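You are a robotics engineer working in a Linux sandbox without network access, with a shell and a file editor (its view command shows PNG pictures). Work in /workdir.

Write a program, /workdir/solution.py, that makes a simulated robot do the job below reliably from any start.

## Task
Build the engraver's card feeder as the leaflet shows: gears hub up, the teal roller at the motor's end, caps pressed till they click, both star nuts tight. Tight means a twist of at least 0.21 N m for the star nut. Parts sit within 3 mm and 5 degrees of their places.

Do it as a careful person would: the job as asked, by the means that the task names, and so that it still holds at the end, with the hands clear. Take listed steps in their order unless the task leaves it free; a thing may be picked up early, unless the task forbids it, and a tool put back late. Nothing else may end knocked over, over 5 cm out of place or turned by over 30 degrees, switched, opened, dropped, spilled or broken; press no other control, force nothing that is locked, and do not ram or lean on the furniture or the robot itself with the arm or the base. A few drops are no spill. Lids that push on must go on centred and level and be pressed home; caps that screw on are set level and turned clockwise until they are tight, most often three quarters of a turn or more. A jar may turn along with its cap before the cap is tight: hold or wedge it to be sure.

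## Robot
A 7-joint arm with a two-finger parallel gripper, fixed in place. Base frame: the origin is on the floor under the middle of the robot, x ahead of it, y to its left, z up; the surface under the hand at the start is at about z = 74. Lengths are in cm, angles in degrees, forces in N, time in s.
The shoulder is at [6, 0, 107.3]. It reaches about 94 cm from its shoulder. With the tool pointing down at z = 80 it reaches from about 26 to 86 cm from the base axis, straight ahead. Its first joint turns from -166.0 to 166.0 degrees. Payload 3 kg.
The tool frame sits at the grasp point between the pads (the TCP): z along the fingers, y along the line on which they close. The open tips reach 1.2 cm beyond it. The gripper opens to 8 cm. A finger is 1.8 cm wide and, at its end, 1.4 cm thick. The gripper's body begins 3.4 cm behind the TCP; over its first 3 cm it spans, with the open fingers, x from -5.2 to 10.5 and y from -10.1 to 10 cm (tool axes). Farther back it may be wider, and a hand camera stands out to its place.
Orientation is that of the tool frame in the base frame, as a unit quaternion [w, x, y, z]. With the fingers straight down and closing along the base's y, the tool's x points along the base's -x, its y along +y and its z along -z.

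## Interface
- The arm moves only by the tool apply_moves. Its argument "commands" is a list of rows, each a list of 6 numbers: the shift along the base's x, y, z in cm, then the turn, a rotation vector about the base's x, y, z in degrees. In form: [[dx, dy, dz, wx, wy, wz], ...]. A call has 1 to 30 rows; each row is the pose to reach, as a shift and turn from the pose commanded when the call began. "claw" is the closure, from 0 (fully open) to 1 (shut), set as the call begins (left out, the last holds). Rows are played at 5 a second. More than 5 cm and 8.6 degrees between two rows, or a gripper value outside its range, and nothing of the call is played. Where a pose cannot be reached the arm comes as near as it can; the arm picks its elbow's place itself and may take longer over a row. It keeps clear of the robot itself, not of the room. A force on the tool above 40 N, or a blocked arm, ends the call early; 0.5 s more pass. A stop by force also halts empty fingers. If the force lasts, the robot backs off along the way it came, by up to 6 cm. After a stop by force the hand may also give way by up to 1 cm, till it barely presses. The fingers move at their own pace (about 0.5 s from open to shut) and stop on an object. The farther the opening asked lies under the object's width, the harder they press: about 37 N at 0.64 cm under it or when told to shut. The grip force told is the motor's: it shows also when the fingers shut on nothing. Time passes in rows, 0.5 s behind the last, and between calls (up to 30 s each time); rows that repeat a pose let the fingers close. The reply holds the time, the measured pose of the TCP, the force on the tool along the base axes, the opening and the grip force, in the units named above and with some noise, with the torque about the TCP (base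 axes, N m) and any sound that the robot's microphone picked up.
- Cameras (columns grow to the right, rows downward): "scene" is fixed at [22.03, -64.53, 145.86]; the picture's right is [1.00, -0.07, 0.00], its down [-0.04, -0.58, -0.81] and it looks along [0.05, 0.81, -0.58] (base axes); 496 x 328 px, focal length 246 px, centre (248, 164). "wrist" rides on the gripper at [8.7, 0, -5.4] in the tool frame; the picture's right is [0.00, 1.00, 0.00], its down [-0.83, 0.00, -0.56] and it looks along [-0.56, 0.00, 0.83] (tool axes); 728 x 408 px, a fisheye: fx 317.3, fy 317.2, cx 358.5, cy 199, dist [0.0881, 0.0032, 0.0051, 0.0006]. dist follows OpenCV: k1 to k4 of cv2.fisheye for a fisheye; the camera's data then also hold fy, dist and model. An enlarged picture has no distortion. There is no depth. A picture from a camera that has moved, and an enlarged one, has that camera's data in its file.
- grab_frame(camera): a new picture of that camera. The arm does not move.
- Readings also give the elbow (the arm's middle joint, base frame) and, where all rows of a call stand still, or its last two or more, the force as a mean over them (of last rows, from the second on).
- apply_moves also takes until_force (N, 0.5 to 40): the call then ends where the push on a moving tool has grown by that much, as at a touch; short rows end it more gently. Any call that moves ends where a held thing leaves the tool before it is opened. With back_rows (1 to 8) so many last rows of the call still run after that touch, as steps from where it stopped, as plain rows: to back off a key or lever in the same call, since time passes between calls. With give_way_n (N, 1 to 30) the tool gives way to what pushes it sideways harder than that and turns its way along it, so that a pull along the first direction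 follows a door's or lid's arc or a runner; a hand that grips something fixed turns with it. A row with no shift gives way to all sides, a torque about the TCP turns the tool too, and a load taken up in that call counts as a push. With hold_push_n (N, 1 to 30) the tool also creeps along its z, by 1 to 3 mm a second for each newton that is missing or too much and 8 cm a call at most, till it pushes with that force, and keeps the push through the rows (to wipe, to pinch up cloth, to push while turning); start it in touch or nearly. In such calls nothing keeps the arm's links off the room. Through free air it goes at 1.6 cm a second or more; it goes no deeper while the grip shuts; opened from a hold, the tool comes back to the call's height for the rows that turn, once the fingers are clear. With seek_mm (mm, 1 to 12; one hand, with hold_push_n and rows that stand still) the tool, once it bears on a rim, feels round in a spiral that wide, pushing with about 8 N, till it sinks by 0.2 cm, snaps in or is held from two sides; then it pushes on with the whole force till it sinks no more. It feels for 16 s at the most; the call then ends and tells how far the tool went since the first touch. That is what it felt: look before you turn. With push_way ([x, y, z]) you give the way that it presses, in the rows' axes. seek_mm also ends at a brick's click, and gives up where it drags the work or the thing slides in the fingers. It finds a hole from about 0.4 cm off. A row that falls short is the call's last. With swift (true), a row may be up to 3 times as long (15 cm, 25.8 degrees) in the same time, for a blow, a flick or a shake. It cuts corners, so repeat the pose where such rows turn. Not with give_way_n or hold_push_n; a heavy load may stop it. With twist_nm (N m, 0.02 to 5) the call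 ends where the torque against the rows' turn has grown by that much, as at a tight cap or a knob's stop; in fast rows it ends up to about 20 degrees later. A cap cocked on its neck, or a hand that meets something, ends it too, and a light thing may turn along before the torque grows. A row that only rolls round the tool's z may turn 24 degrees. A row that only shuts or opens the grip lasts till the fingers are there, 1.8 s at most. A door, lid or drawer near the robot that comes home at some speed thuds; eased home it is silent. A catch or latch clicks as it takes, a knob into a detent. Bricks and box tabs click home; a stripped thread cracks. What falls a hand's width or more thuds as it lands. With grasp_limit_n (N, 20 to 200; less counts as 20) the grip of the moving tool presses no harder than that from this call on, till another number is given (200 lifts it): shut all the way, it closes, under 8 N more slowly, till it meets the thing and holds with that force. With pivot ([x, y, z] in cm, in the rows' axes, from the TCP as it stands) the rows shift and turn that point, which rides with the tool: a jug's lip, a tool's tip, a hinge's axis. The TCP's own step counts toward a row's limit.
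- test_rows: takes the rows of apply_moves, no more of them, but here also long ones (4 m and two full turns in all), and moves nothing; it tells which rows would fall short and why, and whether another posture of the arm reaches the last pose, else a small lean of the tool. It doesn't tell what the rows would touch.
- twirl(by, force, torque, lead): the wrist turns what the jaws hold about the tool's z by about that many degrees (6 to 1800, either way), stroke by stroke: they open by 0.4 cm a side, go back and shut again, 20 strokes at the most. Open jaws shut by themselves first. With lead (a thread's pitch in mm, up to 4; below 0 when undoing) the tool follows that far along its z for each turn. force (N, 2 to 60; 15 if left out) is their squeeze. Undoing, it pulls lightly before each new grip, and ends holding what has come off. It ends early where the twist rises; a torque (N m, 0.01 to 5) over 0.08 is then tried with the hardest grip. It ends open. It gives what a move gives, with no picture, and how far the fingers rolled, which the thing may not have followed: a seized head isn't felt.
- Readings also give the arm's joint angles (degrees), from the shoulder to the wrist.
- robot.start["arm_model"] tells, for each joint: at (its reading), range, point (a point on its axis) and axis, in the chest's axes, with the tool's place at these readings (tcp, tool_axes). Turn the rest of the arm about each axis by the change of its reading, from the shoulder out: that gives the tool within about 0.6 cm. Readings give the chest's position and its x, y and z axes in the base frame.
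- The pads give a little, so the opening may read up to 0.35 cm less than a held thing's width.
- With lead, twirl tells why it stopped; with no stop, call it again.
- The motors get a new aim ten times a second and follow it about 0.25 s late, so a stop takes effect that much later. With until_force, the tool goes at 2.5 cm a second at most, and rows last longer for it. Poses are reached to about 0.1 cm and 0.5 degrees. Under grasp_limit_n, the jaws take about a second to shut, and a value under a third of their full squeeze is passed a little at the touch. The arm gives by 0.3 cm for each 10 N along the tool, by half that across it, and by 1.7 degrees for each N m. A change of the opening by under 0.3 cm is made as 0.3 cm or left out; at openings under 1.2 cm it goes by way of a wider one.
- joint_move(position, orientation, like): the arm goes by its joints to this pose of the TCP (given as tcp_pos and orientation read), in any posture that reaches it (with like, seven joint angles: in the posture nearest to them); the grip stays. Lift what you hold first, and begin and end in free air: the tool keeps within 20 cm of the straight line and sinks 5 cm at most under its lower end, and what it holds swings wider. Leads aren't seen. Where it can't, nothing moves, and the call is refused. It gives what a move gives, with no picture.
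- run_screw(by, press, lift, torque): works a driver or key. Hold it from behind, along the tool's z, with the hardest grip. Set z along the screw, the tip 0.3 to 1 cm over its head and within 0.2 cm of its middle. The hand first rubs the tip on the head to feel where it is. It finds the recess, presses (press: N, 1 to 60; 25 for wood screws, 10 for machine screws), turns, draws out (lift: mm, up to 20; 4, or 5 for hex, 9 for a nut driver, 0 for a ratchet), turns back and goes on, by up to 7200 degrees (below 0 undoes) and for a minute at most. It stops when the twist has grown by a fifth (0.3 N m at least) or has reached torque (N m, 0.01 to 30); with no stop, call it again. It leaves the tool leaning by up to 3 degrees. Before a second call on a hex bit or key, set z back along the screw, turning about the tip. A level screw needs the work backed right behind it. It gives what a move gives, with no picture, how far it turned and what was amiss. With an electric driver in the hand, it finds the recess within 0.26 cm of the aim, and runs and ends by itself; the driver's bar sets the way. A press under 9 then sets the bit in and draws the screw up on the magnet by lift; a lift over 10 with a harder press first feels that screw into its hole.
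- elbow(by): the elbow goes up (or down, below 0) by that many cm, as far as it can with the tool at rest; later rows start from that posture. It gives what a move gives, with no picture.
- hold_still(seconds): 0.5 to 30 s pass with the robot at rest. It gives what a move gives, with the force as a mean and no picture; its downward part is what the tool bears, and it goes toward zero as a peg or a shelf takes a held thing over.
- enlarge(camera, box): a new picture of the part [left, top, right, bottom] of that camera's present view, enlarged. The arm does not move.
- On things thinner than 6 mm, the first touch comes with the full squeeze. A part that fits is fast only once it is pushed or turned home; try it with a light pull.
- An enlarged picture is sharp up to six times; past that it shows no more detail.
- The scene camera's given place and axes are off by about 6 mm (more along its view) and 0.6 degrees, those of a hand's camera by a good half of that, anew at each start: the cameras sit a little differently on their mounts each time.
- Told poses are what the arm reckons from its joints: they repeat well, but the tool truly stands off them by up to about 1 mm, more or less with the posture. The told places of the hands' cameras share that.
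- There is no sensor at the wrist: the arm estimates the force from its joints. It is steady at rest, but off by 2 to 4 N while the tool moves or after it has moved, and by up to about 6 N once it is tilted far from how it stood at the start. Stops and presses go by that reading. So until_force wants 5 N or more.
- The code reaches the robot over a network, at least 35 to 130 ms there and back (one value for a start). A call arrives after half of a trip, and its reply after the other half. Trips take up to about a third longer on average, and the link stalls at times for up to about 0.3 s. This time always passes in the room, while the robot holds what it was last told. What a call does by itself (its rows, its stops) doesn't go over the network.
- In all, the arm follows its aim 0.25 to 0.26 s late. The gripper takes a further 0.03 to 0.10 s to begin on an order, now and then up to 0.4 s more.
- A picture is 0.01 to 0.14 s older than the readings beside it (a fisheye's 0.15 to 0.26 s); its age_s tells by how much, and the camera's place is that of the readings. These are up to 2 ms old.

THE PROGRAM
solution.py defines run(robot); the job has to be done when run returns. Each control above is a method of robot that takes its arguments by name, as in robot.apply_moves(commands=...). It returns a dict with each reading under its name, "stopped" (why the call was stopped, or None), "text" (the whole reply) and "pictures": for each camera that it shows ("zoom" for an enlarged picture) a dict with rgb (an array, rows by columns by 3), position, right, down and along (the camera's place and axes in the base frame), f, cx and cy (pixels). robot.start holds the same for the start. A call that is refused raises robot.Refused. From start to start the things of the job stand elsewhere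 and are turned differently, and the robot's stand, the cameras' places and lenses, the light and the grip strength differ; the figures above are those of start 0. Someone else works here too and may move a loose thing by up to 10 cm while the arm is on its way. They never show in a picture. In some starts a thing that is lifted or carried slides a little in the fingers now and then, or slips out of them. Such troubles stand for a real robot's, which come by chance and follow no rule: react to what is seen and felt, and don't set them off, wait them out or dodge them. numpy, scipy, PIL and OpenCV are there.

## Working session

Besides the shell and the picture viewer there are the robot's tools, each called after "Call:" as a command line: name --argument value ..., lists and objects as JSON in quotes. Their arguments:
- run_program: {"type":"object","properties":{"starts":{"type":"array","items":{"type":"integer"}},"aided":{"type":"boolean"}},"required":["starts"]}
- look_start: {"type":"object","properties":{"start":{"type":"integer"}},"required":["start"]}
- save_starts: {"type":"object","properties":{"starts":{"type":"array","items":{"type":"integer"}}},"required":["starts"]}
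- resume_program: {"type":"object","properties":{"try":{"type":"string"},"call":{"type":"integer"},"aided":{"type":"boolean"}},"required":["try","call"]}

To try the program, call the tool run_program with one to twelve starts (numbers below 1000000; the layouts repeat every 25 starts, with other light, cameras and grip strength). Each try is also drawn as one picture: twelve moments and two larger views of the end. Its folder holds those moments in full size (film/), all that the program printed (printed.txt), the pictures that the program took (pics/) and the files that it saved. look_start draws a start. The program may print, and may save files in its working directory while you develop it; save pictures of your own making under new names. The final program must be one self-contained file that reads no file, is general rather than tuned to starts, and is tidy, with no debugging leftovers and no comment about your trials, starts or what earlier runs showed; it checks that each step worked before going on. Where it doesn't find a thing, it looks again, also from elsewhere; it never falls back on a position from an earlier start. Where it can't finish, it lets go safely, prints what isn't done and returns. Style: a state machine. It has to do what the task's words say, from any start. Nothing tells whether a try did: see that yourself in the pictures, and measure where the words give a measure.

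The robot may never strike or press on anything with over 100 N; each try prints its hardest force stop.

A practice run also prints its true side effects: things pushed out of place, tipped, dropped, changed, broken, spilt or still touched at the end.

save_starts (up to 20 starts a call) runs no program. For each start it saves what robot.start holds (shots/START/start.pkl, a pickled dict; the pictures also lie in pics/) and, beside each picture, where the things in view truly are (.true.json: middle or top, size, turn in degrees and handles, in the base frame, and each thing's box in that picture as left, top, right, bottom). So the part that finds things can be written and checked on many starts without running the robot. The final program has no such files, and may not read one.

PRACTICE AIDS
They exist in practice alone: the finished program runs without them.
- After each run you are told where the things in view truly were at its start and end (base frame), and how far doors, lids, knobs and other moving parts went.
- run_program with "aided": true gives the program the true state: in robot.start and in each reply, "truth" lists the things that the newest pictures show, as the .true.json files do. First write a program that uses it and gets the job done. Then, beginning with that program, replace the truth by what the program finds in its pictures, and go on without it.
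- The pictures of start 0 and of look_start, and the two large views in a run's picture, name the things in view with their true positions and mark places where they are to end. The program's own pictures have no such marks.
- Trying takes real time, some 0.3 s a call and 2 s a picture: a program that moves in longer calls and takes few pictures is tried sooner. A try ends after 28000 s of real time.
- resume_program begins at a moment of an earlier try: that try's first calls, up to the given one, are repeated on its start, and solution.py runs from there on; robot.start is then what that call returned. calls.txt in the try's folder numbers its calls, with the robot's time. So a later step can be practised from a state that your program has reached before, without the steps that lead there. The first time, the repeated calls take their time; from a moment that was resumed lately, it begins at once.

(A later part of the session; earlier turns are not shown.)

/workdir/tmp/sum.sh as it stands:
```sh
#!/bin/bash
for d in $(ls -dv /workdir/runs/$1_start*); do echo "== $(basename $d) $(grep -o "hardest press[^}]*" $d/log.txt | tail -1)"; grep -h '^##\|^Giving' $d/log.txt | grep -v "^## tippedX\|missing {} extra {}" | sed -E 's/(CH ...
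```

Call:
run_program --starts '[0,4,12,18]'

```text
start 0: the program ran to its end; ended at 329 s after 185 calls; force stops 1, the hardest at 54 N; side effects: cf bar is still touched; picture: runs/036_start0/film.png
truly, at the start (base frame, cm): feeder chassis middle [42.4, 33.8, 78.1], turned -138.0 degrees; feeder deck middle [31.2, 64.5, 75.7], turned -65.0 degrees; bearing bar middle [38.3, 67.7, 75.8], turned -65.0 degrees; drive gear middle [44.6, 52.1, 74.6], turned -22.0 degrees; drive roller middle [52.3, 18.3, 75.1], turned -48.0 degrees; cleaning roller middle [60.2, 31.0, 75.1], turned 82.0 degrees; drive gear middle [22.3, 43.0, 74.6], turned -126.0 degrees; drive roller middle [53.1, 11.5, 75.1], turned -105.0 degrees; pinch roller middle [67.6, 5.8, 75.1], turned -162.0 degrees; drive gear middle [26.6, 52.5, 74.6], turned -73.0 degrees; drive roller middle [58.8, 5.7, 75.1], turned -170.0 degrees; pinch roller middle [51.3, 26.0, 75.1], turned -92.0 degrees; idler gear middle [34.5, 49.6, 74.6], turned -56.0 degrees; spacer sleeve middle [63.6, 8.4, 75.2], turned -153.0 degrees; idler gear middle [13.0, 59.2, 74.6], turned -153.0 degrees; spacer sleeve middle [65.0, 25.9, 75.2], turned 89.0 degrees
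truly, at the end (base frame, cm): feeder chassis middle [42.4, 33.8, 78.1], turned -138.0 degrees; feeder deck middle [31.2, 64.5, 75.7], turned -65.0 degrees; bearing bar middle [34.7, 42.2, 77.5], turned -138.0 degrees; drive gear middle [44.6, 52.1, 74.6], turned -22.0 degrees; drive roller middle [52.3, 18.3, 75.1], turned -48.0 degrees; drive gear middle [22.3, 43.0, 74.6], turned -126.0 degrees; drive roller middle [53.1, 11.5, 75.1], turned -105.0 degrees; pinch roller middle [67.6, 5.8, 75.1], turned -162.0 degrees; drive gear middle [26.6, 52.5, 74.6], turned -73.0 degrees; drive roller middle [58.8, 5.7, 75.1], turned -170.0 degrees; pinch roller middle [51.3, 26.0, 75.1], turned -92.0 degrees; idler gear middle [34.5, 49.6, 74.6], turned -56.0 degrees; spacer sleeve middle [65.0, 25.9, 75.2], turned 89.0 degrees; shaft cap middle [55.0, 28.6, 74.7], turned 72.0 degrees; shaft cap middle [69.8, 29.9, 74.7], turned -25.0 degrees; shaft cap middle [81.5, 31.4, 74.7], turned -7.0 degrees

start 4: the program ran to its end; ended at 321 s after 166 calls; force stops 0; side effects: cf bar is still touched; picture: runs/036_start4/film.png
truly, at the start (base frame, cm): feeder chassis middle [45.2, 42.8, 78.1], turned 31.0 degrees; feeder deck middle [37.3, 66.3, 75.7], turned -55.0 degrees; bearing bar middle [43.7, 70.8, 75.8], turned -55.0 degrees; drive gear middle [35.1, 49.6, 74.6], turned -64.0 degrees; drive roller middle [46.3, 27.2, 75.1], turned 27.0 degrees; cleaning roller middle [62.3, 31.6, 75.1], turned -119.0 degrees; drive gear middle [24.1, 57.8, 74.6], turned 115.0 degrees; drive roller middle [47.9, 12.5, 75.1], turned 179.0 degrees; pinch roller middle [65.4, 9.1, 75.1], turned -65.0 degrees; drive gear middle [27.6, 80.7, 74.6],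 turned 95.0 degrees; drive roller middle [58.2, 8.3, 75.1], turned -158.0 degrees; pinch roller middle [52.6, 28.7, 75.1], turned -68.0 degrees; idler gear middle [30.9, 56.1, 74.6], turned -1.0 degrees; spacer sleeve middle [54.8, 32.6, 75.2], turned 76.0 degrees; idler gear middle [21.3, 69.6, 74.6], turned -33.0 degrees; spacer sleeve middle [72.6, 26.2, 75.2], turned -127.0 degrees
truly, at the end (base frame, cm): feeder chassis middle [45.2, 42.8, 78.1], turned 31.0 degrees; feeder deck middle [37.2, 66.4, 76.6], turned -55.0 degrees; bearing bar middle [39.5, 51.7, 77.3], turned -132.0 degrees; drive gear middle [32.7, 54.7, 74.6], turned -62.0 degrees; drive gear middle [24.1, 57.8, 74.6], turned 115.0 degrees; drive roller middle [47.9, 12.5, 75.1], turned 179.0 degrees; drive gear middle [27.6, 80.7, 74.6], turned 95.0 degrees; drive roller middle [58.2, 8.3, 75.1], turned -158.0 degrees; idler gear middle [30.4, 56.8, 74.6], turned -2.0 degrees; idler gear middle [21.3, 69.6, 74.6], turned -33.0 degrees; shaft cap middle [65.1, 37.4, 74.7], turned -158.0 degrees; star nut middle [69.1, 3.2, 74.8], turned 167.0 degrees; deck rest middle [39.5, 67.9, 74.7], turned -55.0 degrees; leaflet middle [71.2, 58.4, 87.3], turned -52.0 degrees

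start 12: the program ran to its end; ended at 447 s after 181 calls; force stops 0; side effects: none; picture: runs/036_start12/film.png
truly, at the start (base frame, cm): feeder chassis middle [64.1, -14.5, 78.1], turned 61.0 degrees; feeder deck middle [71.4, 9.9, 75.7], turned -107.0 degrees; bearing bar middle [78.8, 7.5, 75.8], turned -107.0 degrees; drive gear middle [47.2, -0.8, 74.6], turned -37.0 degrees; drive roller middle [47.1, -22.5, 75.1], turned -58.0 degrees; cleaning roller middle [53.4, -38.0, 75.1], turned -96.0 degrees; drive gear middle [60.7, 9.6, 74.6], turned -129.0 degrees; drive roller middle [43.4, -39.2, 75.1], turned -101.0 degrees; pinch roller middle [50.0, -56.1, 75.1], turned -135.0 degrees; drive gear middle [64.3, 23.8, 74.6], turned -98.0 degrees; drive roller middle [41.1, -48.4, 75.1], turned -16.0 degrees; pinch roller middle [56.6, -31.1, 75.1], turned -25.0 degrees; idler gear middle [56.0, 0.9, 74.6], turned 163.0 degrees; spacer sleeve middle [37.8, -28.9, 75.2], turned 5.0 degrees; idler gear middle [55.3, 9.2, 74.6], turned 177.0 degrees; spacer sleeve middle [62.3, -37.3, 75.2], turned -103.0 degrees
truly, at the end (base frame, cm): feeder chassis middle [64.1, -14.5, 78.1], turned 61.0 degrees; feeder deck middle [72.1, -18.9, 75.0], turned -120.0 degrees; bearing bar middle [78.6, 7.7, 75.8], turned -112.0 degrees; drive gear middle [47.2, -0.8, 74.6], turned -37.0 degrees; drive roller middle [47.1, -22.5, 75.1], turned -58.0 degrees; cleaning roller middle [53.4, -38.0, 75.1], turned -96.0 degrees; drive roller middle [43.4, -39.2, 75.1], turned -101.0 degrees; pinch roller middle [50.0, -56.1, 75.1], turned -135.0 degrees; drive gear middle [64.3, 23.8, 74.6], turned -98.0 degrees; drive roller middle [41.1, -48.4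, 75.1], turned -16.0 degrees; star nut middle [52.4, -46.9, 74.8], turned -74.0 degrees; star nut middle [57.8, -56.3, 74.8], turned -125.0 degrees

start 18: the program ran to its end; ended at 324 s after 180 calls; force stops 0; side effects: cf bar is still touched; picture: runs/036_start18/film.png
truly, at the start (base frame, cm): feeder chassis middle [30.9, 48.7, 78.1], turned -116.0 degrees; feeder deck middle [9.9, 68.6, 75.7], turned -32.0 degrees; bearing bar middle [14.1, 75.2, 75.8], turned -32.0 degrees; drive gear middle [25.5, 62.3, 74.6], turned -132.0 degrees; drive roller middle [23.6, 33.7, 75.1], turned -15.0 degrees; cleaning roller middle [60.7, 40.2, 75.1], turned -15.0 degrees; drive gear middle [11.1, 57.8, 74.6], turned 12.0 degrees; drive roller middle [46.3, 27.2, 75.1], turned 67.0 degrees; pinch roller middle [50.8, 31.8, 75.1], turned -88.0 degrees; drive gear middle [4.6, 53.4, 74.6], turned 47.0 degrees; drive roller middle [63.1, 22.6, 75.1], turned 153.0 degrees; pinch roller middle [44.9, 38.3, 75.1], turned 37.0 degrees; idler gear middle [15.3, 51.4, 74.6], turned 149.0 degrees; spacer sleeve middle [29.2, 31.3, 75.2], turned -108.0 degrees; idler gear middle [4.3, 59.8, 74.6], turned -144.0 degrees; spacer sleeve middle [37.5, 61.7, 75.2], turned 58.0 degrees
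truly, at the end (base frame, cm): feeder chassis middle [30.9, 48.7, 78.1], turned -116.0 degrees; feeder deck middle [9.9, 68.6, 75.7], turned -32.0 degrees; bearing bar middle [19.0, 52.4, 77.4], turned -121.0 degrees; drive gear middle [22.5, 65.8, 74.6], turned -122.0 degrees; drive roller middle [23.6, 33.7, 75.1], turned -15.0 degrees; cleaning roller middle [60.7, 40.2, 75.1], turned -15.0 degrees; drive gear middle [11.1, 57.8, 74.6], turned 12.0 degrees; drive roller middle [46.3, 27.2, 75.1], turned 67.0 degrees; pinch roller middle [50.8, 31.8, 75.1], turned -88.0 degrees; drive gear middle [4.6, 53.4, 74.6], turned 47.0 degrees; drive roller middle [63.1, 22.6, 75.1], turned 153.0 degrees; pinch roller middle [44.9, 38.3, 75.1], turned 37.0 degrees; idler gear middle [15.3, 51.5, 74.6], turned 149.0 degrees; spacer sleeve middle [29.2, 31.3, 75.2], turned -108.0 degrees; idler gear middle [4.3, 59.8, 74.6], turned -144.0 degrees; spacer sleeve middle [37.5, 61.7, 75.2], turned 58.0 degrees
```

```bash
cd /workdir; tmp/sum.sh 036 | cut -c1-260; grep -h -A7 "^DRAG" runs/036_start*/log.txt | grep "push_way" | cut -c1-170
```

```text
== 036_start0 
dropped bearing bar [-11.5 -16.3   5.5] c56 v20
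recovered bearing bar lean 0 z 74.0 {}
dropped bearing bar [ 1.7 -8.3 13.3] c72 v23
recovered bearing bar lean 0 z 74.0 {'SEA': 2, 'CHO': 2, 'LOC': 2}
dropped bearing bar [-9.6 -7.8 13.5] c95 v27
recovered bearing bar lean 0 z 74.0 {'SEA': 3, 'CHO': 3, 'LOC': 3, 'DRA': 2}
dropped bearing bar [ 2.4 -8.9 13.2] c126 v32
recovered bearing bar lean 0 z 74.0 {'SEA': 2, 'CHO': 2, 'LOC': 2}
dropped bearing bar [  8.3 -11.2   7.2] c149 v36
recovered bearing bar lean 0 z 74.0 {}
dropped bearing bar [-2.9 -7.7 14.3] c165 v39
recovered bearing bar lean 0 z 74.0 {'SEA': 2, 'CHO': 2, 'LOC': 2}
END done 0 calls 185 real 591 grip 37.5 SUR CAL take SEARCH@56 take SEARCH@72 CHO LOC DRA SEARCH@79 take SEARCH@95 CHO LOC DRA SEARCH@102 CHO LOC DRA SEARCH@110 take SEARCH@126 CHO LOC DRA SEARCH@133 take SEARCH@149 take SEARCH@165 CHO LOC DRA SEARCH@172 CHO L
== 036_start4 
dropped bearing bar [ 9.2 21.3  9.3] c57 v20
recovered bearing bar lean 0 z 74.0 {'CAR': 2, 'SEA': 2, 'CHO': 2, 'LOC': 2, 'GRA': 2}
dropped bearing bar [-16.   27.5   4.7] c91 v26
recovered bearing bar lean 0 z 74.0 {}
dropped bearing bar [-7.2 15.9  6.1] c107 v29
recovered bearing bar lean 6 z 75.0 {}
dropped bearing bar [-1.5 16.8  5.4] c123 v32
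recovered bearing bar lean 6 z 75.1 {}
dropped bearing bar [ 2.3  7.6 12.7] c139 v35
recovered bearing bar lean 0 z 74.0 {}
dropped bearing bar [-8.1  7.2 12.9] c154 v38
recovered bearing bar lean 0 z 74.0 {}
END done 0 calls 166 real 591 grip 29.6 SUR CAL take SEARCH@57 take SET_DOWN@70 take SEARCH@91 take SEARCH@107 take SEARCH@123 take SEARCH@139 take SEARCH@154 CHO LOC GRA
== 036_start12 
dropped deck [21.2  1.4  5.8] c52 v20
recovered deck lean 4 z 75.7 {}
dropped deck [ 0.7 -8.6 13. ] c68 v23
recovered deck lean 10 z 75.4 {}
dropped deck [16.2 -2.6 14.2] c85 v26
recovered deck lean 0 z 74.0 {'CAR': 2, 'SEA': 2, 'CHO': 2, 'LOC': 2, 'GRA': 2}
dropped deck [-2.8 -8.9 14.4] c119 v32
ing up: no deck is to be found where the hand can take it.
END done 0 calls 181 real 902 grip 31.5 SUR CAL take SEARCH@52 take SEARCH@68 take SEARCH@85 take SET_DOWN@97 take SEARCH@119 CHO SEARCH... CHO SEARCH@181
== 036_start18 
dropped bearing bar [-13.2 -20.9   5.7] c56 v20
recovered bearing bar lean 0 z 75.3 {}
dropped bearing bar [-14.3 -24.3   5.7] c72 v23
recovered bearing bar lean 0 z 74.0 {'CAR': 2, 'SEA': 2, 'CHO': 2, 'LOC': 2, 'GRA': 2}
dropped bearing bar [ -0.8 -19.1   6.2] c105 v29
recovered bearing bar lean 7 z 75.1 {}
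dropped bearing bar [ 8.  -9.  13.1] c121 v32
recovered bearing bar lean 0 z 74.0 {'SEA': 2, 'CHO': 2, 'LOC': 2}
dropped bearing bar [ 8.3 -9.4 11. ] c144 v36
recovered bearing bar lean 0 z 74.0 {'SEA': 2, 'CHO': 2, 'LOC': 2}
dropped bearing bar [  9.9 -13.3   6.4] c167 v40
recovered bearing bar lean 0 z 74.0 {}
END done 0 calls 180 real 610 grip 25.7 SUR CAL take SEARCH@56 take SEARCH@72 take SET_DOWN@85 take SEARCH@105 take SEARCH@121 CHO LOC DRA SEARCH@128 take SEARCH@144 CHO LOC DRA SEARCH@151 take SEARCH@167 CHO LOC GRA
  c79 t143 apply 20 {'hold_push_n': 10, 'push_way': [0, 0, -1]} -> [46.0, 48.98, 76.14] F[-2.2, -1.8, 8.6] w2.96 g0.1 q3 -12 q7 -70  
  c102 t185 apply 7 {'hold_push_n': 10, 'push_way': [0, 0, -1]} -> [34.5, 41.82, 76.15] F[4.6, -1.5, 9.0] w2.99 g0.1 q3 -16 q7 -59  
  c110 t203 apply 7 {'hold_push_n': 10, 'push_way': [0, 0, -1]} -> [33.77, 45.41, 75.97] F[1.4, -2.8, 9.5] w3.03 g0.1 q3 -17 q7 87  
  c133 t246 apply 21 {'hold_push_n': 10, 'push_way': [0, 0, -1]} -> [38.57, 41.36, 75.37] F[-0.8, -0.9, 0.9] w3.01 g0.1 q3 -16 q7 -63 stopped in row 5: the force on the t
  c172 t309 apply 7 {'hold_push_n': 10, 'push_way': [0, 0, -1]} -> [36.84, 44.16, 75.99] F[3.1, -4.1, 11.1] w2.99 g0.1 q3 -22 q7 80  
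  c128 t239 apply 7 {'hold_push_n': 10, 'push_way': [0, 0, -1]} -> [20.61, 55.25, 76.03] F[1.9, -0.7, 9.8] w2.97 g0.0 q3 -12 q7 95  
  c151 t282 apply 7 {'hold_push_n': 10, 'push_way': [0, 0, -1]} -> [20.18, 54.71, 76.03] F[3.8, -1.3, 9.8] w3.0 g0.1 q3 -9 q7 95  
```

```bash
cd /workdir && cat build.sh && wc src/* && ls runs | tail -20
```

```text
#!/bin/bash
# ./build.sh            -> clean solution.py ;  ./build.sh dev ["python line" ...] -> with dev patch
cd /workdir
python3 - "$@" <<'P'
import sys
parts=[open(f'src/{n}.py').read().strip('\n') for n in ('a_geom','b_vision','c_arm','d_main')]
s='\n\n\n'.join(parts)+'\n'
if len(sys.argv)>1:
    s+=open('tmp/dev.py').read()
    for a in sys.argv[2:]:
        if '@' in a and '=' not in a:
            import pickle
            run,call=a.split('@'); f=open(f'runs/{run}/snaps.pkl','rb'); ds=[]
            try:
                while True: ds.append(pickle.load(f))
            except EOFError: pass
            d=[d for d in ds if d['call']==int(call)][0]; print('resume at',d['state'],d['call'],'done',d['done'])
            s+=f"_RESUME='{pickle.dumps(d).hex()}'\n"
        elif a.endswith('.py'): s+=open(a).read()
        else: s+=a+'\n'
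compile(s,'solution.py','exec'); open('solution.py','w').write(s)
P
  318  1646 12814 src/a_geom.py
  485  3320 26858 src/b_vision.py
  493  3207 25335 src/c_arm.py
  483  2393 22692 src/d_main.py
 1779 10566 87699 total
033_start108
033_start112
033_start115
033_start116
033_start118
033_start119
033_start120
033_start122
033_start124
034_start119
035_start0
035_start12
035_start16
035_start18
035_start4
035_start7
036_start0
036_start12
036_start18
036_start4
```

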